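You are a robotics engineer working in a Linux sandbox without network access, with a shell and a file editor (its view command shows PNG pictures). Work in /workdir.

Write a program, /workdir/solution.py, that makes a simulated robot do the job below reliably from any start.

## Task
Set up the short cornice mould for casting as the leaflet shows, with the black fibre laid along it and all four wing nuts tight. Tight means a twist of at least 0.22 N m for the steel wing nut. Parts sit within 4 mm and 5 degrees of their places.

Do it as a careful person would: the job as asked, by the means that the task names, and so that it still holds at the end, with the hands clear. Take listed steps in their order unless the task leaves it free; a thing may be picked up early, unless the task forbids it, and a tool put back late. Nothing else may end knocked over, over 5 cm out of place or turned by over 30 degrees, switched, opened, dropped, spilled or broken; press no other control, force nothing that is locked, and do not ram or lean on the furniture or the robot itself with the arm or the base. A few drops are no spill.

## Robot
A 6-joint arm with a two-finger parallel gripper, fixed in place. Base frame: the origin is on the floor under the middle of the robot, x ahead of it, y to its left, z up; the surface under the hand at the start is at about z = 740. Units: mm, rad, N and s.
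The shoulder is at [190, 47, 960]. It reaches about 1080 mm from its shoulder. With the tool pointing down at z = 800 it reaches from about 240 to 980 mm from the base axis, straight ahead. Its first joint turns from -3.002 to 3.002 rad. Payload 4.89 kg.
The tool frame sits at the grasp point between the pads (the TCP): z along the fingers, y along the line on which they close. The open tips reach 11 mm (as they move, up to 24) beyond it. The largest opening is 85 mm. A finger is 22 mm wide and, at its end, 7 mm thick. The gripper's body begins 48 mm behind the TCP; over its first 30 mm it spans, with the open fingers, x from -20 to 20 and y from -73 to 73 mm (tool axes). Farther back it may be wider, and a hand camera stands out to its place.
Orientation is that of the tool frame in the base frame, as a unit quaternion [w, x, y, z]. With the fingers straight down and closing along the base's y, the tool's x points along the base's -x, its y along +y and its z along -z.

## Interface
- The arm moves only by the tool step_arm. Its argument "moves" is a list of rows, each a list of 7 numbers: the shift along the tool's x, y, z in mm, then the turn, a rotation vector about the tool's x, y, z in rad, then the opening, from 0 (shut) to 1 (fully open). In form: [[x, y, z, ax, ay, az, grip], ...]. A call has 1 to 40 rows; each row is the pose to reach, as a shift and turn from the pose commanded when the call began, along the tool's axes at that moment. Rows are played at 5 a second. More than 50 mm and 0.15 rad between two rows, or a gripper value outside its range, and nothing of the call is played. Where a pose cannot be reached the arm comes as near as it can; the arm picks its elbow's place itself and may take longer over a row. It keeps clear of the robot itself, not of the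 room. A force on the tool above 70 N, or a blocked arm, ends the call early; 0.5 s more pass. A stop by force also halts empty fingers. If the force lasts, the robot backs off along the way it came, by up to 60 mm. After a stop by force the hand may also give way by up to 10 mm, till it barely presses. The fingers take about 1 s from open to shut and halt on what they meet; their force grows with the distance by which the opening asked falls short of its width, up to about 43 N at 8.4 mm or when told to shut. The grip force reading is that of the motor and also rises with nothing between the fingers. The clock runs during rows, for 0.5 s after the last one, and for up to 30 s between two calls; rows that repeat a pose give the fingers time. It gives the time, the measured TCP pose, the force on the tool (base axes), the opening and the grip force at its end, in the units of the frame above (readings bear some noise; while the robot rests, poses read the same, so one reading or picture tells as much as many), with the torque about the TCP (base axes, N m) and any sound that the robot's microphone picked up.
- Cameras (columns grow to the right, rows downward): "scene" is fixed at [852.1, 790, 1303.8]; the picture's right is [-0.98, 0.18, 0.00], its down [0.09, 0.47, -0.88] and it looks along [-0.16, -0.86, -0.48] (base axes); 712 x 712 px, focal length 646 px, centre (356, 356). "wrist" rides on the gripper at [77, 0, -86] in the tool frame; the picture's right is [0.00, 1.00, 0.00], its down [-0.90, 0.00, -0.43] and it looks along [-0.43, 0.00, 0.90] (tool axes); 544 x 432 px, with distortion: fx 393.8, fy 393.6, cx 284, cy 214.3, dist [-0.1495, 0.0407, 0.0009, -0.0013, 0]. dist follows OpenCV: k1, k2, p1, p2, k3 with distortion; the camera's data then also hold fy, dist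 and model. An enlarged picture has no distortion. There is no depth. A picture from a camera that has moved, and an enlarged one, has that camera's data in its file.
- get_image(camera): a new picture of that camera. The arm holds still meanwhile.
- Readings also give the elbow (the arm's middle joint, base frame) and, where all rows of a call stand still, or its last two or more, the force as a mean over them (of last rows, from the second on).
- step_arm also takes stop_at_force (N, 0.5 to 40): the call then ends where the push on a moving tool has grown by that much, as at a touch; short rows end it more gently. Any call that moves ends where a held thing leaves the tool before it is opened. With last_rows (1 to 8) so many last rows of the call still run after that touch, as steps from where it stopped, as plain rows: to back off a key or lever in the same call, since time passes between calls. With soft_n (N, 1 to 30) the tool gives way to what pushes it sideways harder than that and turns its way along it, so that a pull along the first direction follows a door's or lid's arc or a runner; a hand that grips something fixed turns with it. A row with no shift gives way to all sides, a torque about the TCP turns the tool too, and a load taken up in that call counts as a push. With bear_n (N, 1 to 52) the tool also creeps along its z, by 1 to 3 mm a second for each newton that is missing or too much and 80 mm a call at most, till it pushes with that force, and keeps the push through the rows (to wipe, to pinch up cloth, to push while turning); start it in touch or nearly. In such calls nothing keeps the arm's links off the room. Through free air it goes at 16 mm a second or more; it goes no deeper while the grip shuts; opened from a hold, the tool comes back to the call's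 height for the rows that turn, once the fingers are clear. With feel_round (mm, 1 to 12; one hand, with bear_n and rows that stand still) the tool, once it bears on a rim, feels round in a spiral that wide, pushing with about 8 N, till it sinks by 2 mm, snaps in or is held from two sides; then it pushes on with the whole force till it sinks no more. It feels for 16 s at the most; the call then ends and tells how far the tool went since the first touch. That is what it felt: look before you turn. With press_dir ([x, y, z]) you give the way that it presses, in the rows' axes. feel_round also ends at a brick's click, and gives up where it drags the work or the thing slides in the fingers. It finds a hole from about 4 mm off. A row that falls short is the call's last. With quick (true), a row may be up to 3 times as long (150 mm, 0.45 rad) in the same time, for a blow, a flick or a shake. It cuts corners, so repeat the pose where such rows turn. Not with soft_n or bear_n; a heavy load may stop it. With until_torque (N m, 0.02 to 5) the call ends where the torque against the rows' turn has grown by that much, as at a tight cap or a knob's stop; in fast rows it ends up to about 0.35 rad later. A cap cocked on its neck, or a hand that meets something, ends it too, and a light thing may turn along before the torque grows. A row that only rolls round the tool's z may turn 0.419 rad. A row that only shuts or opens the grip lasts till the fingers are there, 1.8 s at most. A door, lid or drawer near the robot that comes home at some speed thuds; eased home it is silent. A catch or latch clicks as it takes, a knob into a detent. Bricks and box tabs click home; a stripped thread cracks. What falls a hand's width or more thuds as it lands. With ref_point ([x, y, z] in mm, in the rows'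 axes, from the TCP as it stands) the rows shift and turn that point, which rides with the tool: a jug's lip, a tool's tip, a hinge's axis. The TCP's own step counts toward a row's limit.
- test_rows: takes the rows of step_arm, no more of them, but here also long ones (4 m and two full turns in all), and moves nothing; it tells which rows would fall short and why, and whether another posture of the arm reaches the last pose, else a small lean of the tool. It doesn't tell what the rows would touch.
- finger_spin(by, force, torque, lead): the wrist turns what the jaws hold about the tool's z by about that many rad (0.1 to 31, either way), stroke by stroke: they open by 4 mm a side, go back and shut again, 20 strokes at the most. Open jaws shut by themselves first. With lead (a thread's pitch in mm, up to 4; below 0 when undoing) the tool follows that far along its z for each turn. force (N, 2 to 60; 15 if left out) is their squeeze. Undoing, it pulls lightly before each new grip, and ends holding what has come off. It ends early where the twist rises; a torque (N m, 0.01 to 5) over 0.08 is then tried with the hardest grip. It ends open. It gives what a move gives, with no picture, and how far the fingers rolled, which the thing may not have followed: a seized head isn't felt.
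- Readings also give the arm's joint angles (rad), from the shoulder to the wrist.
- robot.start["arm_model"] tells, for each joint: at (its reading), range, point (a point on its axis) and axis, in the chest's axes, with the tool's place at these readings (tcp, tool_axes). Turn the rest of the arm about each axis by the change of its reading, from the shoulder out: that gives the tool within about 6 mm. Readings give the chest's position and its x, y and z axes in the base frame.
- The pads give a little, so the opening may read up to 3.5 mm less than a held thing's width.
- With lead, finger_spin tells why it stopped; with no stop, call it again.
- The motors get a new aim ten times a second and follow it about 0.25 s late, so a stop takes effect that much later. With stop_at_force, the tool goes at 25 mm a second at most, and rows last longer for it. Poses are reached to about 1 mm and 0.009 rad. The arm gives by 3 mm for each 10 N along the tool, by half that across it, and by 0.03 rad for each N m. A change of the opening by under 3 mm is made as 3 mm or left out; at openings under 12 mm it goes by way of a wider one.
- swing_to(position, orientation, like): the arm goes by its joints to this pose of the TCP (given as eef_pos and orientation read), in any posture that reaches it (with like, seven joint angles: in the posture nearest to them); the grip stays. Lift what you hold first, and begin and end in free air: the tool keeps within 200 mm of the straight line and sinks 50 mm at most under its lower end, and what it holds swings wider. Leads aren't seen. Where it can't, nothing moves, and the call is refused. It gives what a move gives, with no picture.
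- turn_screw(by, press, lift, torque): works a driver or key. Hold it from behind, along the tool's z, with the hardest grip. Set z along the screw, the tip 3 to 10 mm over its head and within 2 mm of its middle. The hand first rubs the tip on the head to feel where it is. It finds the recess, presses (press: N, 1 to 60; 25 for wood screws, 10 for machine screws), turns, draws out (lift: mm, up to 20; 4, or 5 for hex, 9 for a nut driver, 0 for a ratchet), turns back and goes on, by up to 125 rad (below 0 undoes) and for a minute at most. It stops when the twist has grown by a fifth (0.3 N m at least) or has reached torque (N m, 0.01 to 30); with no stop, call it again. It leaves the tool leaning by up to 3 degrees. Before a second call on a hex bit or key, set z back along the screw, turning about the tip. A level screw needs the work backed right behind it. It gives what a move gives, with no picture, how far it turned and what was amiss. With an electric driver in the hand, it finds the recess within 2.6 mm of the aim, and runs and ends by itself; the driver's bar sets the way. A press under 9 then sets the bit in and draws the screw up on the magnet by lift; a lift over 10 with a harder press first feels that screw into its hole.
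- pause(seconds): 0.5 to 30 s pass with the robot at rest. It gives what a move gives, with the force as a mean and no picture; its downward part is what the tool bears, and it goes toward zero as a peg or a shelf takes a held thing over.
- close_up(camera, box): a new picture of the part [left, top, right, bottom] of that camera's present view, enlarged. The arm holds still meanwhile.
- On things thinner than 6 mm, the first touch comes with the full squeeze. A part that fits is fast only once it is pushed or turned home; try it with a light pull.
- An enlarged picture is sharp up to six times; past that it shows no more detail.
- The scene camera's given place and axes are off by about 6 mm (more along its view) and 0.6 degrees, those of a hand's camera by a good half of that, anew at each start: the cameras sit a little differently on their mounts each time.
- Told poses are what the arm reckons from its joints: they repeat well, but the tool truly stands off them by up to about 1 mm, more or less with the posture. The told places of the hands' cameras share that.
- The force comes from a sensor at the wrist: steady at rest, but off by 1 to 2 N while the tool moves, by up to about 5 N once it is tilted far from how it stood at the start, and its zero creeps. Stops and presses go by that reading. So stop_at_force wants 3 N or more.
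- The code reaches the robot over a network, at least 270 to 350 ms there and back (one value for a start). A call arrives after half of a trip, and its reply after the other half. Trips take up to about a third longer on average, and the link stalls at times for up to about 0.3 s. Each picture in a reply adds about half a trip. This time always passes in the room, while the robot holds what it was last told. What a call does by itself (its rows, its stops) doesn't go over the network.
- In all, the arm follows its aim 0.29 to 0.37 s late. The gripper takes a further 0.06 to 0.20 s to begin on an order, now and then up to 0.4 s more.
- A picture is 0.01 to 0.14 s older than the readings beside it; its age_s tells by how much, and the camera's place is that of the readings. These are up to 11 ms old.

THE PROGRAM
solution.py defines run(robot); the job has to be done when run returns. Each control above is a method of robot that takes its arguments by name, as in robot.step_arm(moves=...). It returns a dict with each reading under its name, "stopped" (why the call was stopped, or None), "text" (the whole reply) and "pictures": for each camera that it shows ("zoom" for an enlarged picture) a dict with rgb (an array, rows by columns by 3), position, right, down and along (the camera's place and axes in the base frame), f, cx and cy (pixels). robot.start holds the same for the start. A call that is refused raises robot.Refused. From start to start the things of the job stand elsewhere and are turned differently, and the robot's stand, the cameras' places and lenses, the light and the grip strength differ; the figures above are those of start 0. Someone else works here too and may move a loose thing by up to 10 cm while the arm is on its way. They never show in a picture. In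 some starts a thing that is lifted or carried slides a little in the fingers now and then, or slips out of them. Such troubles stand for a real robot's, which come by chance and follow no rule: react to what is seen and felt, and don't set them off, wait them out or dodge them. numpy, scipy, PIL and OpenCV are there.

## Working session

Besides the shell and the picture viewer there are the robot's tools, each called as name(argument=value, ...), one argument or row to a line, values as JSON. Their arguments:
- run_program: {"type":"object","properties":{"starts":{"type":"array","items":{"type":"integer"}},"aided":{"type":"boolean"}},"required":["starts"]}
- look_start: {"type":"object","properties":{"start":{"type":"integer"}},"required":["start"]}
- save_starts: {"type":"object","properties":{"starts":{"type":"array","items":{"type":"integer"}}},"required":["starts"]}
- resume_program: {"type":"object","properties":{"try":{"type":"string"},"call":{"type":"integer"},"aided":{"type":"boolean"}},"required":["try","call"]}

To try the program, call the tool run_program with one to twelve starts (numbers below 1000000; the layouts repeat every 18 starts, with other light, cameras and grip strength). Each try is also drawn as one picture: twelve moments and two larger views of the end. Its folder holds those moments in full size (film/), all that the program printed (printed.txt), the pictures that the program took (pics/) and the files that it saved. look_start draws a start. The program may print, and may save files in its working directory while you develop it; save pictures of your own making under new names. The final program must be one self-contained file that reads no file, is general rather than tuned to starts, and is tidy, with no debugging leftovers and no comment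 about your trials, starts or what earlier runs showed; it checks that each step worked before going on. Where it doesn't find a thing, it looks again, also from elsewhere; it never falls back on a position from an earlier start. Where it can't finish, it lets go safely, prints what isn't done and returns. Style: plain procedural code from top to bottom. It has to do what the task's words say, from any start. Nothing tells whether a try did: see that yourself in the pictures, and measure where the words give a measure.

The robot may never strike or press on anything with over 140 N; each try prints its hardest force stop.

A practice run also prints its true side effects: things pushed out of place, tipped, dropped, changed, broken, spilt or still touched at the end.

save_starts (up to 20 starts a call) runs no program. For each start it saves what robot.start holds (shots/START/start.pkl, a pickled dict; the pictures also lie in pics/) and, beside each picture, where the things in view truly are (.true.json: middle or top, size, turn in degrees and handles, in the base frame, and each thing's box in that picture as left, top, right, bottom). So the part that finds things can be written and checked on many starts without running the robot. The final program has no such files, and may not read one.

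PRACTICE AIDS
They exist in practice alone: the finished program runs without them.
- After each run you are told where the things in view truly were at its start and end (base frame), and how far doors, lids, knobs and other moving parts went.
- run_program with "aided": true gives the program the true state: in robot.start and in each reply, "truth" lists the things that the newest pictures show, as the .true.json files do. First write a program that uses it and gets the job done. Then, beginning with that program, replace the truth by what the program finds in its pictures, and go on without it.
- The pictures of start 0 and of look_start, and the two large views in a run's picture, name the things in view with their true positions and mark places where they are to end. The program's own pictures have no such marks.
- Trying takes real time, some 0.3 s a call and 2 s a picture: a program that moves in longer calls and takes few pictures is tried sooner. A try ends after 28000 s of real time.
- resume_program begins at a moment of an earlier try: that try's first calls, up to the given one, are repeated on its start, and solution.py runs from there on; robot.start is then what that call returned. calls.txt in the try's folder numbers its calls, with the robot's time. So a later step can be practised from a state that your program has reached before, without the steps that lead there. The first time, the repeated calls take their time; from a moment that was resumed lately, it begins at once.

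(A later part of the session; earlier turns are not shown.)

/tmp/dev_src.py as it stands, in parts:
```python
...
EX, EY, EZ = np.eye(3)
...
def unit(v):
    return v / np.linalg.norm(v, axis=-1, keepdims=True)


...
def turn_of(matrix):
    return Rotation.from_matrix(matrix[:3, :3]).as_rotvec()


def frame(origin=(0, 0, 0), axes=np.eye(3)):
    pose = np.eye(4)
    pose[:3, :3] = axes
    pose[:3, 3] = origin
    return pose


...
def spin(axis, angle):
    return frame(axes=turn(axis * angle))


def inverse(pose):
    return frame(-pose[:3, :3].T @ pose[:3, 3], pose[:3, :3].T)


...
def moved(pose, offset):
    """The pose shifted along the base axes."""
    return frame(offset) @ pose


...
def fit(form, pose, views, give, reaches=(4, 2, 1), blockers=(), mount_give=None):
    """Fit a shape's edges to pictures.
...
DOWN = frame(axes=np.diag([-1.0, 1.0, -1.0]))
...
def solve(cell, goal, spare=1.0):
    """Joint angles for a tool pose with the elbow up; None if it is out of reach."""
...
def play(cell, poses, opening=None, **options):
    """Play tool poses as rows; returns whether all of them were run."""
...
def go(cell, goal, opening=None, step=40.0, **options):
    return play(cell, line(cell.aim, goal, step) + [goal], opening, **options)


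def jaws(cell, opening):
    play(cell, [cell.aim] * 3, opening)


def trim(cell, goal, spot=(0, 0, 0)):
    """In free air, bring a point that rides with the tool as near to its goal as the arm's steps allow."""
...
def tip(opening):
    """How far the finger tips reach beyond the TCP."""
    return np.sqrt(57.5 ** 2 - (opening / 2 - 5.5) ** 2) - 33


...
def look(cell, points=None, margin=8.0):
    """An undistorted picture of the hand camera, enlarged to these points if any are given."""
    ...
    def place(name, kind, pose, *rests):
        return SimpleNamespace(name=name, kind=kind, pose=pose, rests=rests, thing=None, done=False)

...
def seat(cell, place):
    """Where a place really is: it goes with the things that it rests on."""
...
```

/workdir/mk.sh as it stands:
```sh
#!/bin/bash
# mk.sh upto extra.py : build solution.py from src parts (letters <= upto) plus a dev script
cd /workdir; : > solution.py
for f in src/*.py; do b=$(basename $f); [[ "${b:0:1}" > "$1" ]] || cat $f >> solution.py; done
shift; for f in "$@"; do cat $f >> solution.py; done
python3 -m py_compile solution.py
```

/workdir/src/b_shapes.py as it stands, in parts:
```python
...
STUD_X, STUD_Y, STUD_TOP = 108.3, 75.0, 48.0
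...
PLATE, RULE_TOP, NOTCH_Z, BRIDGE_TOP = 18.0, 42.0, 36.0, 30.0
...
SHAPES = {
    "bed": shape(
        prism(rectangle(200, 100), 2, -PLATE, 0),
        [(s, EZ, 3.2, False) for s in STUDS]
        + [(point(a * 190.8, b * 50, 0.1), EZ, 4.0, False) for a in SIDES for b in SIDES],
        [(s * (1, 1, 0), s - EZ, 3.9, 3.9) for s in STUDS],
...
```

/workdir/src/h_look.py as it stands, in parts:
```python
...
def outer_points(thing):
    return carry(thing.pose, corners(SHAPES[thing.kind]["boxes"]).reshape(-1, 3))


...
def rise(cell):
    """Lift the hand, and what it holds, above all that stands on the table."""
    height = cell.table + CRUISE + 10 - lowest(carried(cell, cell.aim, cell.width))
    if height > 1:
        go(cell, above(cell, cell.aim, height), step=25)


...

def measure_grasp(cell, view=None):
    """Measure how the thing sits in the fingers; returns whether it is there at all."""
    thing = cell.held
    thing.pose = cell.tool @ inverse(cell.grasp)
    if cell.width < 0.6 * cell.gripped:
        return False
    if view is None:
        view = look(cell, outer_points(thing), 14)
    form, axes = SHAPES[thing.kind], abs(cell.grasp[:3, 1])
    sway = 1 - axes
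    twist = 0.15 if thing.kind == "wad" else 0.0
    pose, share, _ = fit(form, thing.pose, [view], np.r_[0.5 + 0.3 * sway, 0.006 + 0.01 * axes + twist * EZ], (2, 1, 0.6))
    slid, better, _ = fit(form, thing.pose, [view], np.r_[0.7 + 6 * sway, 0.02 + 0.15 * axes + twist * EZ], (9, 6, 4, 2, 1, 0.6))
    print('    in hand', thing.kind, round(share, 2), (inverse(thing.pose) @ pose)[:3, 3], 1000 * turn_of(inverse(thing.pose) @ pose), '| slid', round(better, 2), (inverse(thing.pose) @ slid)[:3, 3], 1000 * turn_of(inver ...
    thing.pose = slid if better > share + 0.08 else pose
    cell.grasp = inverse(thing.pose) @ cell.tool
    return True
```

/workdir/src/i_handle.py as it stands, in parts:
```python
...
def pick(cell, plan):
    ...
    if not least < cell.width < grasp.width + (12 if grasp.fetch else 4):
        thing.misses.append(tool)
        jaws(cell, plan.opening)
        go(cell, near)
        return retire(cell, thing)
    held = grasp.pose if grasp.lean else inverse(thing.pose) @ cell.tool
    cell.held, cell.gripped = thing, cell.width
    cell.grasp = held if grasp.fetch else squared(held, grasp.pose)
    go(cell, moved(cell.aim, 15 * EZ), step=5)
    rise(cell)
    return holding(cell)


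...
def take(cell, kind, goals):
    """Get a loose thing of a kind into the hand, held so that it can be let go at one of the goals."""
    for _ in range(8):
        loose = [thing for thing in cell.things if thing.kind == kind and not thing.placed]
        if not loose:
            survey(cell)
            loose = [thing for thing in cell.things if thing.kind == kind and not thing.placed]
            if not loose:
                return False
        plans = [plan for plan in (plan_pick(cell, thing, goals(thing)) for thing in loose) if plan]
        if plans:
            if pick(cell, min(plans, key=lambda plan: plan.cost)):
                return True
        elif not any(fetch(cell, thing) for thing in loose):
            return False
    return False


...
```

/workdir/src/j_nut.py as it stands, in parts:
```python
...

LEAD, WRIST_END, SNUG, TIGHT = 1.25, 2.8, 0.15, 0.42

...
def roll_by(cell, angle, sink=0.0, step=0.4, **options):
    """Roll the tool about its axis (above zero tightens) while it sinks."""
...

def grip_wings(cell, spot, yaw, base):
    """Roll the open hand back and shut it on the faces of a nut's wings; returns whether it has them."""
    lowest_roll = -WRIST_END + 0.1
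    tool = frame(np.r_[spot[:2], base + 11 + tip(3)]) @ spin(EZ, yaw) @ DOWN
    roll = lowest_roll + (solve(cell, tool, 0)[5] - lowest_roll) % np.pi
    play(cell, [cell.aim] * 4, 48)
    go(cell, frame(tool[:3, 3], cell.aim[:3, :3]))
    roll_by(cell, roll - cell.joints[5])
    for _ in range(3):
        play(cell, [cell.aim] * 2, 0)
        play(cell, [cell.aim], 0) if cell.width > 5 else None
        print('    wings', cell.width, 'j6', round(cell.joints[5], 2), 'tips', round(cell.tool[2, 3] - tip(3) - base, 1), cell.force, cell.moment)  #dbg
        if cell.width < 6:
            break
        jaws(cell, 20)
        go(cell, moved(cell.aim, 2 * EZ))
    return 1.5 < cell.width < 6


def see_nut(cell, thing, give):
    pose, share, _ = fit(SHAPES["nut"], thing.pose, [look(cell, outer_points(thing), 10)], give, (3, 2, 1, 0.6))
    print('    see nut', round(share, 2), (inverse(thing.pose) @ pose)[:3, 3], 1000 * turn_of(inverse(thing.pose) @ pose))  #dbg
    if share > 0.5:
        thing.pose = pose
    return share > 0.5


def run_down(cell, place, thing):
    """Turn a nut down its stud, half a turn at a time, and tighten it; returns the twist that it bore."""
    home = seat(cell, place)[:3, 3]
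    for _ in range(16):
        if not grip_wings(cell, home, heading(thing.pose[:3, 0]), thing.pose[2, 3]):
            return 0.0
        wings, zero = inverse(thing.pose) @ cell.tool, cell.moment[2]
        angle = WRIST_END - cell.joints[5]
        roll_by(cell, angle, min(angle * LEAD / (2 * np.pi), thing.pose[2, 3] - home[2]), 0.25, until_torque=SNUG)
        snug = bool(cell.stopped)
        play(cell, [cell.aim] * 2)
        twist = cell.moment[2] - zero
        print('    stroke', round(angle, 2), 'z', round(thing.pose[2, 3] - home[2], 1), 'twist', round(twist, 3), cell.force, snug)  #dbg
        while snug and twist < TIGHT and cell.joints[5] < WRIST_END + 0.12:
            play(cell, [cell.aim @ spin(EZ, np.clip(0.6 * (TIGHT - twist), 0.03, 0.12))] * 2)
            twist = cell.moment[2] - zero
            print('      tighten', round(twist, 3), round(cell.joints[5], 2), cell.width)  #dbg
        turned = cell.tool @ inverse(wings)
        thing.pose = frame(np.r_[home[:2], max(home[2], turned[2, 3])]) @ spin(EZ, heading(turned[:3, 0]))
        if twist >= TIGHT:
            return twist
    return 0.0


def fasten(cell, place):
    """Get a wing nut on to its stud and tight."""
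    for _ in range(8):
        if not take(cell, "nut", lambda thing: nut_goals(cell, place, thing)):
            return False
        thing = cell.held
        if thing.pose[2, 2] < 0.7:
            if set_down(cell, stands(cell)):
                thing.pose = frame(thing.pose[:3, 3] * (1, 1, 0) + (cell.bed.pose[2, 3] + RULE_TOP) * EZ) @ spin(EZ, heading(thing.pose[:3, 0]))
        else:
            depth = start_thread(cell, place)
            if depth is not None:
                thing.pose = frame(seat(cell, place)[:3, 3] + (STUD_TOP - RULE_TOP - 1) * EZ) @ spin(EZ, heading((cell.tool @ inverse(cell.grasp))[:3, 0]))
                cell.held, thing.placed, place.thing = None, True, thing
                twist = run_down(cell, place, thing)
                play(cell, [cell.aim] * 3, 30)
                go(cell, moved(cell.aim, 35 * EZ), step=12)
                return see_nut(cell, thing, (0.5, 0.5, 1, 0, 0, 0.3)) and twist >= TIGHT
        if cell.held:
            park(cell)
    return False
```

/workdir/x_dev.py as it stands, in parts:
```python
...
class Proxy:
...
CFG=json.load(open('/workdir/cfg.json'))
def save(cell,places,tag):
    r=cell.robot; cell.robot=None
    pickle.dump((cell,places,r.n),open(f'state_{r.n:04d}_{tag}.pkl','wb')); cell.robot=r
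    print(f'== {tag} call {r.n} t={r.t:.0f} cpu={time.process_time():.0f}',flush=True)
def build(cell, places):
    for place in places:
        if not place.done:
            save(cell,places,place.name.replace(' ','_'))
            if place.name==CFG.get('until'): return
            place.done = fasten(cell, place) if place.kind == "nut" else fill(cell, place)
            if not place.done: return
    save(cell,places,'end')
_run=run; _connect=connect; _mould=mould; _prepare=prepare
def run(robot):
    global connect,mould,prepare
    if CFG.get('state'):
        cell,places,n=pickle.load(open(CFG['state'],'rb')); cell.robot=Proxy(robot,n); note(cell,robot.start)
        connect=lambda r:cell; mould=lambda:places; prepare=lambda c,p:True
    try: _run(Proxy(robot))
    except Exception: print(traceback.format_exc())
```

```bash
cd /workdir; ls runs/024_start6 runs/024_start6/film; tail -40 runs/024_start6/printed.txt | cut -c1-250; tail -30 runs/024_start6/calls.txt | cut -c1-200
```

```text
runs/024_start6:
calls.txt
film
film.png
pics
printed.txt
solution.py
state_0046_far_side_rule.pkl
state_0066_near_side_rule.pkl

runs/024_start6/film:
00_0s.png
01_13s.png
02_27s.png
03_42s.png
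04_54s.png
05_68s.png
06_74s.png
07_100s.png
08_112s.png
09_128s.png
10_143s.png
11_156s.png
  found bridge 0.78 0.96 [-267.5  151.3  -18.2] up [-0.  0.  1.]
  found bridge 0.73 0.97 [-302.4   22.7  -17.5] up [-0.  0.  1.]
  found stop 0.58 0.95 [-378.3 -113.2  -17.3] up [-0. -0.  1.]
  found stop 0.57 0.96 [-257.2 -136.3  -17.6] up [-0. -0.  1.]
  found wad 0.82 0.77 [-471.1 -206.1  -17.9] up [0. 0. 1.]
  found wad 0.78 0.77 [-377.8   73.8  -17.8] up [-0.  0.  1.]
  found wad 0.7 0.83 [-490.3    2.9  -17.8] up [-0. -0.  1.]
  found pin 0.91 0.87 [ 43.8 131.8 -17.9] up [ 0. -0.  1.]
  found pin 0.91 0.95 [153.1 159.6 -14.2] up [ 0. -0.  1.]
  found pin 0.9 0.92 [ 422.6 -149.8  -17.8] up [ 0. -0.  1.]
  found pin 0.84 0.89 [ 420.1 -188.2  -17.8] up [-0. -0.  1.]
  found nut 0.81 0.87 [ 306.5 -208.2  -10.3] up [0. 1. 0.]
  found nut 0.78 0.9 [481.5  36.5 -10.8] up [0. 1. 0.]
  found nut 0.82 0.83 [ 223.4 -139.4  -10.7] up [-0.  1.  0.]
  found nut 0.79 0.76 [387.8 162.9 -10.5] up [0. 1. 0.]
== far_side_rule call 46 t=74 cpu=19
  pick rule cost 1.9 at [  -8.2 -157.4  -17. ] open 46 lean 0.0 G [ 0.   0.  42.7] [ 0.  0. -1.]
      [pic 48 ]    presence []
    refit rule 0.98 [ 1.  -0.8  0.1] [0.  0.9 0.7]
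    down True [ 0.5  0.3 -0.3] [-0.2 -0.1  0.1]
    shut 29.9 [-0.7 -0.1  0.2]
      [pic 54 ]    in hand rule 1.0 [-0.6 -0.4 -0.3] [ 2.1 -5.4 -1.7] | slid 0.7 [ 5.9 -0.1 -8.3] [  -3.2 -131.2  -11. ] w 29.9
      [pic 56 ]    in hand rule 0.91 [-0.3 -0.   0. ] [ 0.5 -5.6  1.2] | slid 0.91 [-0.7  0.1  0.3] [3.8 1.4 0.8] w 29.9
      [pic 58 ]    in hand rule 0.91 [-0.1  0.  -0. ] [ 0.   0.3 -0.4] | slid 0.91 [-0.3  0.   0.2] [ 0.2  4.9 -0.4] w 29.9
    aligned [-0.  -0.2 55. ] [ 4.1  0.1 -4.7]
    lower 6.0 [0.4 0.4 5.9] [ 0.1  0.1 -1.9] [0. 0. 0.] False
      [pic 64 ]      [pic 66 ]    inspect far side rule 0.94 [-0.2  0.3  0.1] [-0.2  0.  -0. ]
== near_side_rule call 66 t=124 cpu=20
  pick rule cost 1.7 at [  29.6 -224.   -17.6] open 50 lean 0.0 G [ 0.   0.  42.7] [ 0.  0. -1.]
      [pic 68 ]    presence []
    refit rule 0.96 [-1.   0.8  0.1] [-0.  -1.4  1.1]
    down True [ 0.5 -0.6 -0.4] [-0.1 -0.1  0.7]
    shut 29.9 [0.4 0.2 0.8]
      [pic 74 ]    in hand rule 0.91 [0.2 0.3 0.1] [-2.1  6.  -0.1] | slid 0.89 [ 0.2  0.2 -0.2] [-6.7  8.4  0.8] w 29.9
      [pic 76 ]    in hand rule 0.84 [ 0.3 -0.1  0. ] [0.3 5.1 1.1] | slid 0.87 [ 0.5 -0.1  0.1] [1.3 1.7 0.5] w 29.9
    STOPPED 77 stopped in row 3: the held thing left the tool; the commanded pose is now the measured one
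      [pic 78 ]    LOST rule 0.0 stopped in row 3: the held thing left the tool; the commanded pose is now the measured one [ -0.2 -73.8  65.3]
  look again rule
      [pic 80 ]      [pic 82 ]      [pic 84 ]  found rule 0.47 0.5 [  0.  -76.5 -18.2] up [0. 0. 1.]
Not done: near side rule, far left wing nut, far right wing nut, near left wing nut, near right wing nut, left end stop, right end stop, left fibre wad, middle fibre wad, right fibre wad, far lath, near lath, left bridge, right bridge, far left pin, 
56 106.9 s close_up
57 108.7 s step_arm
58 109.0 s close_up
59 110.8 s step_arm
60 112.3 s step_arm
61 117.6 s step_arm
62 119.4 s step_arm
63 121.6 s step_arm
64 122.0 s close_up
65 124.1 s step_arm
66 124.5 s close_up
67 127.7 s step_arm
68 128.0 s close_up
69 129.8 s step_arm
70 132.0 s step_arm
71 134.2 s step_arm
72 136.1 s step_arm
73 137.8 s step_arm
74 138.2 s close_up
75 140.5 s step_arm
76 140.9 s close_up
77 142.9 s step_arm
78 143.4 s close_up
79 145.3 s step_arm
80 145.7 s close_up
81 148.1 s step_arm
82 148.4 s close_up
83 150.6 s step_arm
84 151.0 s close_up
85 155.2 s step_arm
```

View /workdir/runs/024_start6/film.png

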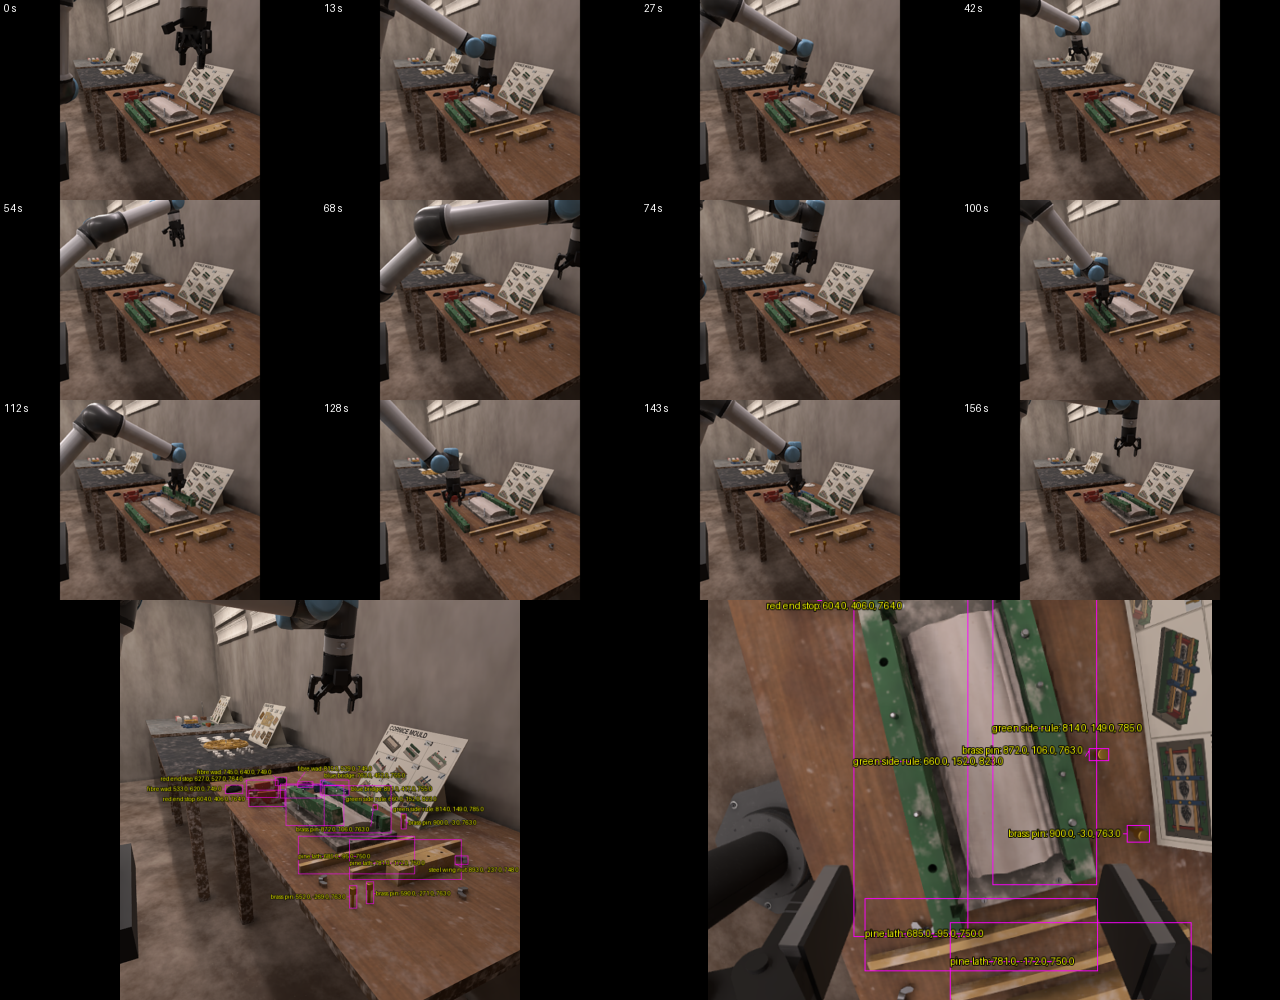

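```bash
cd /workdir; python3 - <<'E'
s=open('x_dev.py').read()
s=s.replace("        if not place.done:\n            save(","        if not place.done and place.kind not in CFG.get('skip',()):\n            save(")
open('x_dev.py','w').write(s)
E
echo '{"until":"near left wing nut"}' > cfg.json; ./mk.sh z x_dev.py
```

```text
(no output)
```

run_program(
  starts=[0,2],
)

```text
start 0: the program ran to its end; ended at 648 s after 355 calls; force stops 0; side effects: none; picture: runs/025_start0/film.png
truly, at the start (base frame, mm): green side rule middle [578.0, -10.0, 767.0], turned 46.0 degrees; red end stop middle [740.0, 8.0, 764.0], turned -44.0 degrees; pine lath middle [534.0, -322.0, 750.0], turned -48.0 degrees; blue bridge middle [937.0, -19.0, 755.0], turned -145.0 degrees; green side rule middle [612.0, -62.0, 767.0], turned -136.0 degrees; red end stop middle [773.0, 132.0, 764.0], turned 50.0 degrees; pine lath middle [474.0, -331.0, 750.0], turned -42.0 degrees; blue bridge middle [987.0, 34.0, 755.0], turned -132.0 degrees; fibre wad middle [862.0, 157.0, 749.0], turned 118.0 degrees; fibre wad middle [972.0, 219.0, 749.0], turned 163.0 degrees; fibre wad middle [1112.0, -5.0, 749.0], turned 122.0 degrees; brass pin middle [549.0, -464.0, 763.0], turned 54.0 degrees; brass pin middle [681.0, -515.0, 763.0], turned -123.0 degrees; brass pin middle [422.0, -153.0, 763.0], turned -71.0 degrees; brass pin middle [746.0, -354.0, 763.0], turned 59.0 degrees; steel wing nut middle [359.0, -333.0, 748.0], turned 60.0 degrees
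truly, at the end (base frame, mm): green side rule middle [682.0, -117.0, 785.0], turned 45.0 degrees; red end stop middle [740.0, 8.0, 764.0], turned -44.0 degrees; pine lath middle [534.0, -322.0, 750.0], turned -48.0 degrees; blue bridge middle [937.0, -19.0, 755.0], turned -145.0 degrees; green side rule middle [788.0, -222.0, 785.0], turned -135.0 degrees; red end stop middle [773.0, 132.0, 764.0], turned 50.0 degrees; pine lath middle [474.0, -331.0, 750.0], turned -42.0 degrees; blue bridge middle [987.0, 34.0, 755.0], turned -132.0 degrees; fibre wad middle [862.0, 157.0, 749.0], turned 118.0 degrees; fibre wad middle [972.0, 219.0, 749.0], turned 163.0 degrees; fibre wad middle [771.0, -327.0, 749.0], turned -97.0 degrees; brass pin middle [549.0, -464.0, 763.0], turned 54.0 degrees; brass pin middle [681.0, -515.0, 763.0], turned -123.0 degrees; brass pin middle [422.0, -153.0, 763.0], turned -71.0 degrees; brass pin middle [746.0, -354.0, 763.0], turned 59.0 degrees; steel wing nut middle [864.0, -146.0, 811.0], turned 3.0 degrees
-11.5] up [-0.  1.  0.]
      [pic 245 ]      [pic 247 ]      [pic 249 ]      [pic 251 ]      [pic 253 ]      [pic 255 ]      [pic 257 ]      [pic 259 ]      [pic 261 ]      [pic 263 ]  found nut 0.55 0.54 [-506.   373.6  -11.8] up [-0.  1.  0.]
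      [pic 265 ]      [pic 267 ]      [pic 269 ]      [pic 271 ]      [pic 273 ]      [pic 275 ]      [pic 277 ]      [pic 279 ]      [pic 281 ]      [pic 283 ]  found nut 0.55 0.51 [-506.6  374.6  -12. ] up [-0.  1.  0.]
  pick nut cost 1.4 at [ -0. -75.  42.] open 53 lean 0.0 G [ 0.   0.  29.5] [ 0.  0. -1.]
      [pic 285 ]    presence []
      [pic 286 ]    refit nut 0.96 [0.3 3.6 0.4] [-0.   0.  13.5]
    down True [ 0.1  0.2 -0. ] [-0.3 -0.3  0.2]
    shut 40.9 [-0.1  0.   0.4]
      [pic 293 ]    in hand nut 1.0 [0.1 0.4 0.6] [-4.8  1.1  1.3] | slid 1.0 [0.1 0.8 1.3] [-10.7   1.3   5.2] w 40.9
      [pic 295 ]    in hand nut 0.54 [ 0.  -0.1 -0.2] [-7.5  1.7  3.6] | slid 0.92 [-0.9  0.2  1.2] [-1.7 55.6 38.3] w 40.2
      [pic 297 ]    in hand nut 0.88 [ 0.4  0.8 -0.4] [0.9 5.5 2.9] | slid 0.37 [ -0.4 -18.  -10.3] [-505.9   40.1   -3.4] w 40.2
    nut over [-0.3 -0.   6.4] j6 -2.744
    lower -4 [0.3 0.1 2.5] [-0.5  0.   0.1] [ 0.  -0.1  0. ] True
    pressed 2.374687861850134 [-0.7 -2.4  2.4]
    turned [ 0.3 -1.3 -0.4] [ 0.4 -0.5 -2. ] [ 0.3  0.  -0. ]
    pull -0.3138841293172163 [ 0.6 -0.4 -4.6]
    wings 3.5 j6 -1.92 tips 11.0 [-0.3 -0.2 -0.2] [ 0.1 -0.   0. ]
    stroke 4.72 z 5.0 twist 0.02 [2.7 3.1 1. ] False
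    wings 3.1 j6 -0.32 tips 11.0 [-0.3  1.4 -0.4] [ 0.1 -0.  -0. ]
    stroke 3.12 z 5.1 twist 0.07 [-2.8  3.5  0.2] False
    wings 3.1 j6 -0.35 tips 11.0 [-0.1  1.5 -0.1] [ 0.  -0.1 -0. ]
    stroke 3.15 z 4.6 twist 0.08 [-2.8  3.4  0.2] False
    wings 3.1 j6 -0.34 tips 10.8 [-0.6  1.7 -0.5] [ 0.1 -0.1 -0. ]
    stroke 3.14 z 4.1 twist 0.07 [-3.1  3.8  0. ] False
    wings 3.1 j6 -0.33 tips 10.5 [-0.6  1.3 -0.4] [ 0.1 -0.1 -0. ]
    stroke 3.13 z 3.8 twist 0.01 [-3.   5.   2.3] False
    STOPPED 351 stopped in row 2: the held thing left the tool; the commanded pose is now the measured one
    wings 0.0 j6 -0.34 tips 11.5 [-0.7  0.6  0.2] [ 0.1 -0.1  0. ]
      [pic 354 ]    see nut 0.9 [-1.1  0.  -2. ] [ 0.  -0.  45.2]
Not done: far left wing nut, far right wing nut, near left wing nut, near right wing nut, left end stop, right end stop, left fibre wad, middle fibre wad, right fibre wad, far lath, near lath, left bridge, right bridge, far left pin, near left pin, far right pin, near right pin

start 2: the program ran to its end; ended at 620 s after 348 calls; force stops 0; side effects: none; picture: runs/025_start2/film.png
truly, at the start (base frame, mm): green side rule middle [570.0, -85.0, 767.0], turned 49.0 degrees; red end stop middle [854.0, 186.0, 764.0], turned -44.0 degrees; pine lath middle [522.0, -382.0, 750.0], turned -42.0 degrees; blue bridge middle [925.0, -245.0, 755.0], turned 149.0 degrees; green side rule middle [632.0, -138.0, 767.0], turned -133.0 degrees; red end stop middle [814.0, 35.0, 764.0], turned 6.0 degrees; pine lath middle [479.0, -414.0, 750.0], turned -48.0 degrees; blue bridge middle [1079.0, -60.0, 755.0], turned 120.0 degrees; fibre wad middle [890.0, 125.0, 749.0], turned 18.0 degrees; fibre wad middle [1025.0, 91.0,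 749.0], turned -157.0 degrees; fibre wad middle [973.0, 4.0, 749.0], turned -8.0 degrees; brass pin middle [299.0, -340.0, 763.0], turned -143.0 degrees; brass pin middle [696.0, -574.0, 763.0], turned 178.0 degrees; brass pin middle [455.0, -447.0, 763.0], turned 19.0 degrees; brass pin middle [474.0, -612.0, 763.0], turned -85.0 degrees; steel wing nut middle [396.0, -428.0, 748.0], turned 169.0 degrees
truly, at the end (base frame, mm): green side rule middle [683.0, -188.0, 785.0], turned 45.0 degrees; red end stop middle [854.0, 186.0, 764.0], turned -44.0 degrees; pine lath middle [522.0, -382.0, 750.0], turned -42.0 degrees; blue bridge middle [925.0, -245.0, 755.0], turned 149.0 degrees; green side rule middle [789.0, -293.0, 785.0], turned -135.0 degrees; red end stop middle [814.0, 35.0, 764.0], turned 6.0 degrees; pine lath middle [479.0, -414.0, 750.0], turned -48.0 degrees; blue bridge middle [1079.0, -60.0, 755.0], turned 120.0 degrees; fibre wad middle [890.0, 125.0, 749.0], turned 18.0 degrees; fibre wad middle [1025.0, 91.0, 749.0], turned -157.0 degrees; fibre wad middle [973.0, 4.0, 749.0], turned -8.0 degrees; brass pin middle [299.0, -340.0, 763.0], turned -143.0 degrees; brass pin middle [696.0, -574.0, 763.0], turned 178.0 degrees; brass pin middle [455.0, -447.0, 763.0], turned 19.0 degrees; brass pin middle [474.0, -612.0, 763.0], turned -85.0 degrees; steel wing nut middle [396.0, -428.0, 748.0], turned 169.0 degrees
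wings 3.2 j6 -0.34 tips 11.8 [ 0.3 -0.5 -0.5] [0. 0. 0.]
    stroke 3.14 z 2.2 twist 0.04 [-9.4 -1.3  2.7] False
    wings 3.2 j6 -0.33 tips 11.6 [ 0.3 -0.4 -0.5] [0.1 0.1 0. ]
    stroke 3.13 z 1.7 twist -0.06 [ 1.2 -2.3  0.3] True
      tighten -0.01 -0.16 3.6
      tighten 0.11 -0.05 3.6
      tighten 0.08 0.08 3.6
      tighten 0.07 0.2 3.6
    STOPPED 284 stopped in row 2: the held thing left the tool; the commanded pose is now the measured one
      tighten -0.03 0.32 0.0
      tighten 0.01 0.44 0.0
      tighten -0.01 0.56 0.0
      tighten -0.03 0.68 0.0
      tighten -0.05 0.8 0.0
      tighten -0.04 0.92 0.0
      tighten -0.03 1.04 0.0
      tighten -0.05 1.16 0.0
      tighten -0.03 1.29 0.0
      tighten -0.04 1.4 0.0
      tighten -0.04 1.53 0.0
      tighten -0.03 1.64 0.0
      tighten -0.02 1.76 0.0
      tighten -0.05 1.88 0.0
      tighten -0.03 2.0 0.0
      tighten -0.02 2.12 0.0
      tighten -0.03 2.24 0.0
      tighten -0.04 2.36 0.0
      tighten -0.02 2.48 0.0
      tighten -0.02 2.61 0.0
      tighten 0.01 2.72 0.0
      tighten 0.05 2.84 0.0
      tighten 0.09 2.96 0.0
    wings 3.6 j6 -0.19 tips 10.3 [ 0.1  0.3 -0.1] [0.1 0.  0. ]
    stroke 2.99 z 3.1 twist -0.03 [ 1.2 -1.3  0.7] True
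      tighten 0.02 -0.03 3.6
      tighten 0.08 0.08 3.6
      tighten 0.04 0.21 3.6
      tighten 0.1 0.33 3.6
    STOPPED 318 stopped in row 2: the held thing left the tool; the commanded pose is now the measured one
      tighten -0.05 0.45 0.0
      tighten -0.03 0.56 0.0
      tighten -0.04 0.69 0.0
      tighten -0.03 0.81 0.0
      tighten -0.03 0.93 0.0
      tighten -0.03 1.05 0.0
      tighten -0.04 1.17 0.0
      tighten -0.02 1.29 0.0
      tighten -0.03 1.41 0.0
      tighten -0.03 1.53 0.0
      tighten -0.03 1.65 0.0
      tighten -0.02 1.77 0.0
      tighten -0.02 1.89 0.0
      tighten -0.03 2.01 0.0
      tighten -0.02 2.13 0.0
      tighten -0.01 2.25 0.0
      tighten -0.01 2.37 0.0
      tighten -0.02 2.49 0.0
      tighten 0.03 2.61 0.0
      tighten -0.02 2.73 0.0
      tighten -0.04 2.85 0.0
      tighten -0.04 2.97 0.0
    wings 0.0 j6 -0.18 tips 11.0 [-0.5  0.  -0.1] [0.1 0.1 0. ]
      [pic 347 ]    see nut 0.98 [-1.4 -0.4 -3. ] [ 0.  -0.  48.3]
Not done: far left wing nut, far right wing nut, near left wing nut, near right wing nut, left end stop, right end stop, left fibre wad, middle fibre wad, right fibre wad, far lath, near lath, left bridge, right bridge, far left pin, near left pin, far right pin, near right pin
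```

```bash
cd /workdir; sed -n '/== far_left_wing/,$p' runs/025_start2/printed.txt | grep -v tighten | cut -c1-220 | head -70; echo; sed -n '/== far_left_wing/,$p' runs/025_start0/printed.txt | cut -c1-220 | head -30
```

```text
== far_left_wing_nut call 91 t=161 cpu=22
  pick nut cost 1.3 at [463.  -96.7 -10.7] open 61 lean 0.0 G [ 0.  16.2 14.5] [ 0. -1. -0.]
      [pic 93 ]    presence []
      [pic 94 ]    refit nut 0.97 [ 0.2  0.6 -0.5] [-0.2 -8.9 -0. ]
    down True [ 0.  -0.4  0.2] [-0.3  0.1  0.2]
    shut 40.8 [-0.3  0.1  0.2]
      [pic 100 ]    in hand nut 0.98 [-0.1  1.2  0.5] [-6.3 -0.2 -0.4] | slid 0.99 [-0.   1.9  1.2] [-13.4  -2.6   1.3] w 40.8
      [pic 102 ]    in hand nut 0.98 [-0.1  0.4  0.5] [-4.7 -0.4 -0.1] | slid 0.98 [-0.1  0.7  0.8] [-10.4  -1.4   0.9] w 40.8
    set down [-0.   0.7  1.1] [ 0.3 -1.6 -1. ] stopped in row 6: the force on the tool changed by as much as was asked; the commanded pose now lies on the row's line, as far along as the tool got
  pick nut cost 1.3 at [541.7 -82.8 -10.5] open 61 lean 0.0 G [ 0.  16.2 14.5] [ 0. -1. -0.]
      [pic 108 ]    presence []
      [pic 109 ]    refit nut 0.96 [-0.1  0.3  0.2] [ 0.  10.2  0.1]
    down True [ 0.3  0.  -0.1] [0.  0.1 0.4]
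    shut 40.8 [0.1 0.  0.5]
      [pic 116 ]    in hand nut 0.91 [ 0.4  0.5 -0.4] [5.3 0.8 0.2] | slid 0.92 [ 0.5  2.  -1.4] [23.1 -0.7  3.9] w 40.8
      [pic 118 ]    in hand nut 0.94 [-0.2  0.4 -0.2] [-11.   -4.4   1.6] | slid 0.94 [-0.1  1.4 -0.9] [-16.   -9.1  10.9] w 40.8
    set down [0.4 4.  7. ] [ 0.3 -1.8  0.4] stopped in row 3: the force on the tool changed by as much as was asked; the commanded pose now lies on the row's line, as far along as the tool got
  pick nut cost 1.4 at [  0. -75.  42.] open 53 lean 0.0 G [ 0.   0.  29.5] [ 0.  0. -1.]
      [pic 124 ]    presence []
      [pic 125 ]    refit nut 0.0 [0. 0. 0.] [0. 0. 0.]
  look again nut
      [pic 127 ]      [pic 129 ]      [pic 131 ]  found nut 0.01 0.4 [ -48.4 -210.3  -11.4] up [ 0.  1. -0.]
      [pic 133 ]      [pic 135 ]      [pic 137 ]      [pic 139 ]      [pic 141 ]      [pic 143 ]      [pic 145 ]      [pic 147 ]      [pic 149 ]      [pic 151 ]  found nut 0.54 0.64 [-504.4  372.1  -11.5] up [0. 1. 0.]
      [pic 153 ]      [pic 155 ]      [pic 157 ]      [pic 159 ]      [pic 161 ]      [pic 163 ]      [pic 165 ]      [pic 167 ]      [pic 169 ]      [pic 171 ]  found nut 0.54 0.64 [-504.4  372.1  -11.5] up [0. 1. 0.]
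      [pic 173 ]      [pic 175 ]      [pic 177 ]      [pic 179 ]      [pic 181 ]      [pic 183 ]      [pic 185 ]      [pic 187 ]      [pic 189 ]      [pic 191 ]  found nut 0.55 0.58 [-586.3  373.3  -11.5] up [-0.  1.  0.
  pick nut cost 1.4 at [  0. -75.  42.] open 53 lean 0.0 G [ 0.   0.  29.5] [ 0.  0. -1.]
      [pic 193 ]    presence [('nut', 0.53)]
      [pic 194 ]    refit nut 0.96 [0.4 2.9 0.4] [-0.  0.  4.]
    down True [-0.4 -0.1  0.5] [-0.1 -0.2  0.3]
    shut 40.8 [-0.1  0.1  0.1]
      [pic 202 ]    in hand nut 1.0 [0.1 0.5 0.9] [-5.5 -2.1 -1.3] | slid 1.0 [0.2 1.  1.7] [-12.5  -6.1  -1.2] w 40.8
      [pic 204 ]    in hand nut 1.0 [ 0.1 -0.1  0.6] [-3.9 -0.1  0.2] | slid 1.0 [0.1 0.  0.9] [-8.9  0.6 -0.1] w 40.8
      [pic 206 ]    in hand nut 1.0 [ 0.  -0.3  0.5] [-3.8 -0.7  0.1] | slid 1.0 [ 0.  -0.2  0.7] [-7.7 -3.2  1.6] w 40.8
    nut over [0.4 0.2 5.7] j6 -2.796
    lower -4 [0.9 0.6 1.9] [ 0.4 -0.7 -0.1] [0.1 0.1 0. ] True
    pressed 1.8576977134886192 [ 2.3 -1.3  1.4]
    turned [0.4 0.9 0.2] [ 2.2 -3.2  0.5] [-0.3  0.1  0. ]
    pull 0.16681858072774958 [ 2.9 -3.6 -2.7]
    wings 3.2 j6 -1.91 tips 10.8 [-1.5  0.3  0.2] [0.  0.2 0. ]
    stroke 4.71 z 5.0 twist 0.02 [-3.8 -0.4  0.9] False
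    wings 3.2 j6 -0.34 tips 10.9 [ 0.6 -0.4 -0. ] [-0.   0.1 -0. ]
    stroke 3.14 z 4.0 twist 0.06 [-8.5 -0.2  1.2] False
    wings 3.2 j6 -0.34 tips 11.4 [ 0.3 -0.6 -0.1] [-0.   0.1  0. ]
    stroke 3.14 z 3.5 twist 0.01 [-8.8 -0.6  1.1] False
    wings 3.2 j6 -0.33 tips 10.9 [ 0.6 -0.7 -0.3] [ 0.1  0.1 -0. ]
    stroke 3.13 z 3.1 twist 0.07 [-8.3 -0.1  1.6] False
    wings 3.2 j6 -0.34 tips 11.2 [ 0.4 -0.3 -0.1] [0.  0.1 0. ]
    stroke 3.14 z 2.8 twist 0.05 [-8.9 -0.9  0.8] False
    wings 3.2 j6 -0.34 tips 11.1 [ 0.3 -1.  -0.3] [-0.   0.1  0. ]
    stroke 3.14 z 2.6 twist 0.03 [-8.9 -0.8  0.9] False
    wings 3.2 j6 -0.34 tips 11.8 [ 0.3 -0.5 -0.5] [0. 0. 0.]
    stroke 3.14 z 2.2 twist 0.04 [-9.4 -1.3  2.7] False
    wings 3.2 j6 -0.33 tips 11.6 [ 0.3 -0.4 -0.5] [0.1 0.1 0. ]
    stroke 3.13 z 1.7 twist -0.06 [ 1.2 -2.3  0.3] True
    STOPPED 284 stopped in row 2: the held thing left the tool; the commanded pose is now the measured one
    wings 3.6 j6 -0.19 tips 10.3 [ 0.1  0.3 -0.1] [0.1 0.  0. ]
    stroke 2.99 z 3.1 twist -0.03 [ 1.2 -1.3  0.7] True
    STOPPED 318 stopped in row 2: the held thing left the tool; the commanded pose is now the measured one
    wings 0.0 j6 -0.18 tips 11.0 [-0.5  0.  -0.1] [0.1 0.1 0. ]
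      [pic 347 ]    see nut 0.98 [-1.4 -0.4 -3. ] [ 0.  -0.  48.3]
Not done: far left wing nut, far right wing nut, near left wing nut, near right wing nut, left end stop, right end stop, left fibre wad, middle fibre wad, right fibre wad, far lath, near lath, left bridge, right bridge, 

== far_left_wing_nut call 98 t=180 cpu=23
  pick nut cost 1.2 at [ 384.1 -160.7  -10.7] open 61 lean 0.0 G [ 0.  16.2 14.5] [ 0. -1. -0.]
      [pic 100 ]    presence []
      [pic 101 ]    refit nut 0.94 [-0.   0.3  0.2] [ 0.1  7.6 -0. ]
    down True [ 0.1 -0.5 -0.3] [0.2 0.1 0.2]
    shut 40.9 [ 0.1 -0.1  0.4]
      [pic 107 ]    in hand nut 0.93 [ 0.3  0.6 -0.2] [ 5.3 -0.  -0.1] | slid 0.95 [ 0.5  2.1 -1.1] [25.  -6.3 -6.2] w 40.9
      [pic 109 ]    in hand nut 0.96 [ 0.4  0.2 -0.2] [ 6.7 -0.8  0.3] | slid 0.95 [ 0.5  1.  -0.6] [18.9 -4.2 -2.8] w 40.9
    set down [0.5 0.4 0.9] [-0.5 -1.4  0.5] None
  pick nut cost 1.3 at [576.5 -92.4 -10.7] open 61 lean 0.0 G [ 0.  16.2 14.5] [ 0. -1. -0.]
      [pic 115 ]    presence []
      [pic 116 ]    refit nut 0.95 [ 0.4  0.3 -0. ] [ 0.1 17.2 -0.1]
    down True [-0.1 -0.1 -0.3] [ 0.  -0.2  0.2]
    shut 40.9 [-0.1 -0.1  0.3]
      [pic 122 ]    in hand nut 0.92 [ 0.3  0.6 -0. ] [ 6.6  2.5 -1.3] | slid 0.96 [ 0.2  2.4 -1. ] [29.5  6.8 -1.4] w 40.9
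      [pic 124 ]    in hand nut 0.95 [ 0.   0.3 -0.4] [ 5.7  0.8 -0.3] | slid 0.97 [-0.   1.2 -1. ] [19.   4.   0.9] w 40.9
    set down [-0.2  4.4  9.3] [-0.6 -1.7  0.6] stopped in row 3: the force on the tool changed by as much as was asked; the commanded pose now lies on the row's line, as far along as the tool got
  pick nut cost 1.3 at [491.6 -79.3 -10.7] open 61 lean 0.0 G [ 0.  16.2 14.5] [ 0. -1. -0.]
      [pic 130 ]    presence [('nut', 0.43)]
      [pic 131 ]    refit nut 0.96 [-0.2  0.4  0.4] [0.  2.  0.1]
    down True [-0.5 -0.2  0.1] [0.4 0.  0.1]
    shut 40.9 [ 0.3 -0.1  0.5]
      [pic 139 ]    in hand nut 0.92 [-0.1  0.8  0.1] [ 5.1 -1.4  0.5] | slid 0.95 [-0.1  2.2 -0.7] [23.3 -5.5 -5.7] w 40.9
      [pic 141 ]    in hand nut 0.94 [ 0.1  0.3 -0.1] [ 7.  -2.1  0.8] | slid 0.95 [ 0.2  1.1 -0.5] [20.7 -5.7 -1.5] w 40.9
    set down [-0.2  3.2  6.3] [-0.4 -1.4  1.6] stopped in row 5: the force on the tool changed by as much as was asked; the commanded pose now lies on the row's line, as far along as the tool got
  pick nut cost 1.4 at [ -0. -75.  42.] open 53 lean 0.0 G [ 0.   0.  29.5] [ 0.  0. -1.]
      [pic 147 ]    presence []
      [pic 148 ]    refit nut 0.0 [0. 0. 0.] [0. 0. 0.]
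  look again nut
      [pic 150 ]      [pic 152 ]      [pic 154 ]  found nut 0.01 0.58 [-132.8  -98.   -11.5] up [0. 1. 0.]
```

```bash
cd /workdir; python3 - <<'E'
import re
def sub(f,a,b):
    s=open(f).read(); assert s.count(a)==1,(f,a,s.count(a)); open(f,'w').write(s.replace(a,b))
s=open('src/h_look.py').read()
i=s.index('def measure_grasp')
s=s[:i]+'''def sight_held(cell, view):
    """The pose in which a picture shows the held thing, which may have slid between the pads."""
    thing, closing = cell.held, abs(cell.grasp[:3, 1])
    expected = cell.tool @ inverse(cell.grasp)
    expected = moved(expected, cell.depth_error * unit(expected[:3, 3] - view["eye"][:3, 3]))
    give = np.r_[0.6 + 4 * (1 - closing), 0.015 + 0.1 * closing + 0.15 * EZ * (thing.kind == "wad")]
    pose, share, _ = fit(SHAPES[thing.kind], expected, [view], give * 0.4, (2, 1, 0.6))
    for reaches in ((4, 2, 1, 0.6), (9, 6, 4, 2, 1, 0.6)):
        slid, better, _ = fit(SHAPES[thing.kind], expected, [view], give, reaches)
        if better > share + 0.06:
            pose, share = slid, better
    print('    in hand', thing.kind, round(share, 2), (inverse(expected) @ pose)[:3, 3], 1000 * turn_of(inverse(expected) @ pose), 'w', cell.width)  #dbg
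    return pose if share > 0.45 else expected


def learn_depth(cell):
    """One picture tells a small thing's distance poorly: learn its error while the thing still rests."""
    cell.depth_error = 0.0
    if cell.held.kind in ("nut", "pin", "wad"):
        view = look(cell, outer_points(cell.held), 14)
        eye, resting_at = view["eye"][:3, 3], (cell.tool @ inverse(cell.grasp))[:3, 3]
        for _ in range(2):
            cell.depth_error = np.linalg.norm(sight_held(cell, view)[:3, 3] - eye) - np.linalg.norm(resting_at - eye)
        print('    depth error', cell.depth_error)  #dbg


def measure_grasp(cell, view=None):
    """Measure how the thing sits in the fingers; returns whether it is there at all."""
    thing = cell.held
    thing.pose = cell.tool @ inverse(cell.grasp)
    if cell.width < 0.6 * cell.gripped:
        return False
    view = view or look(cell, outer_points(thing), 14)
    pose = sight_held(cell, view)
    thing.pose = moved(pose, -cell.depth_error * unit(pose[:3, 3] - view["eye"][:3, 3]))
    cell.grasp = inverse(thing.pose) @ cell.tool
    return True
'''
open('src/h_look.py','w').write(s)
sub('src/i_handle.py',"    go(cell, moved(cell.aim, 15 * EZ), step=5)\n    rise(cell)","    learn_depth(cell)\n    go(cell, moved(cell.aim, 15 * EZ), step=5)\n    rise(cell)")
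sub('src/i_handle.py',"min(plans, key=lambda plan: plan.cost)","min(plans, key=lambda plan: (plan.thing.pose[2, 2] < 0.7, plan.cost))")
s=open('src/j_nut.py').read()
a=s.index('def grip_wings'); b=s.index('def see_nut'); c=s.index('def run_down'); d=s.index('def fasten')
s=s[:a]+'''def grip_wings(cell, thing):
    """Roll the open hand back and shut it on the faces of a nut's wings, just over its boss."""
    lowest_roll = -WRIST_END + 0.1
    tool = moved(thing.pose @ DOWN, (WING_GRIP + tip(3)) * EZ)
    roll = lowest_roll + (solve(cell, tool, 0)[5] - lowest_roll) % np.pi
    play(cell, [cell.aim] * 3, 48)
    roll_by(cell, roll - cell.joints[5])
    trim(cell, frame(tool[:3, 3], cell.aim[:3, :3]))
    for _ in range(4):
        play(cell, [cell.aim] * 2, 0)
        print('    wings', cell.width, 'j6', round(cell.joints[5], 2), 'tips', round(cell.tool[2, 3] - tip(3) - thing.pose[2, 3], 1), cell.force, cell.moment)  #dbg
        if 1.5 < cell.width < 6:
            return True
        change = EZ if cell.width >= 6 else -2 * EZ
        jaws(cell, 22)
        play(cell, [moved(cell.aim, change)] * 2)
        thing.pose = moved(thing.pose, 0.7 * change)
    return False


'''+s[b:c]+'''def tighten(cell, zero):
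    """Turn on in small steps till the twist is reached or the grip gives; returns the twist."""
    twist = cell.moment[2] - zero
    while twist < TIGHT and cell.joints[5] < WRIST_END + 0.12 and cell.width > 1.5:
        play(cell, [cell.aim @ spin(EZ, np.clip(0.6 * (TIGHT - twist), 0.03, 0.12))] * 2)
        twist = cell.moment[2] - zero
        print('      tighten', round(twist, 3), round(cell.joints[5], 2), cell.width)  #dbg
    return twist


def run_down(cell, place, thing):
    """Turn a nut down its stud, half a turn at a time, and tighten it; returns whether it is tight."""
    home, snug = seat(cell, place)[:3, 3], False
    for _ in range(16):
        if not grip_wings(cell, thing):
            return False
        zero, roll = cell.moment[2], cell.joints[5]
        stopped = not roll_by(cell, WRIST_END - roll, 0, 0.1 if snug else 0.25, until_torque=SNUG)
        twist = tighten(cell, zero) if snug and stopped else 0.0
        snug, turned = stopped, cell.joints[5] - roll
        thing.pose = thing.pose @ spin(EZ, -turned)
        thing.pose[2, 3] = max(home[2], thing.pose[2, 3] - turned * LEAD / (2 * np.pi))
        print('    stroke', round(turned, 2), 'z', round(thing.pose[2, 3] - home[2], 1), 'twist', round(cell.moment[2] - zero, 3), cell.force, snug)  #dbg
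        if twist >= TIGHT:
            return True
    return False


'''+s[d:]
s=s.replace("LEAD, WRIST_END, SNUG, TIGHT = 1.25, 2.8, 0.15, 0.42","LEAD, WRIST_END, WING_GRIP, SNUG, TIGHT = 1.25, 2.8, 10.3, 0.15, 0.42")
s=s.replace("(STUD_TOP - RULE_TOP - 1) * EZ","(STUD_TOP - RULE_TOP - 1.1) * EZ")
s=s.replace("twist = run_down(cell, place, thing)","tight = run_down(cell, place, thing)").replace("and twist >= TIGHT\n","and tight\n")
open('src/j_nut.py','w').write(s)
s=open('x_dev.py').read()
s=s.replace("""    try: _run(Proxy(robot))
    except Exception: print(traceback.format_exc())""","""    import sys
    out=sys.stdout; sys.stdout=open('log.txt','w',buffering=1)
    try: _run(Proxy(robot))
    except Exception: print(traceback.format_exc())
    sys.stdout=out
    L=open('log.txt').read().split('\\n')
    print('\\n'.join(l[:160] for l in L[:-2] if any(k in l for k in ('LOST','retire','Error','SOUND')))[-900:]); print(L[-2][:120])""")
open('x_dev.py','w').write(s)
E
echo '{}' > cfg.json; ./mk.sh z x_dev.py
```

```text
(no output)
```

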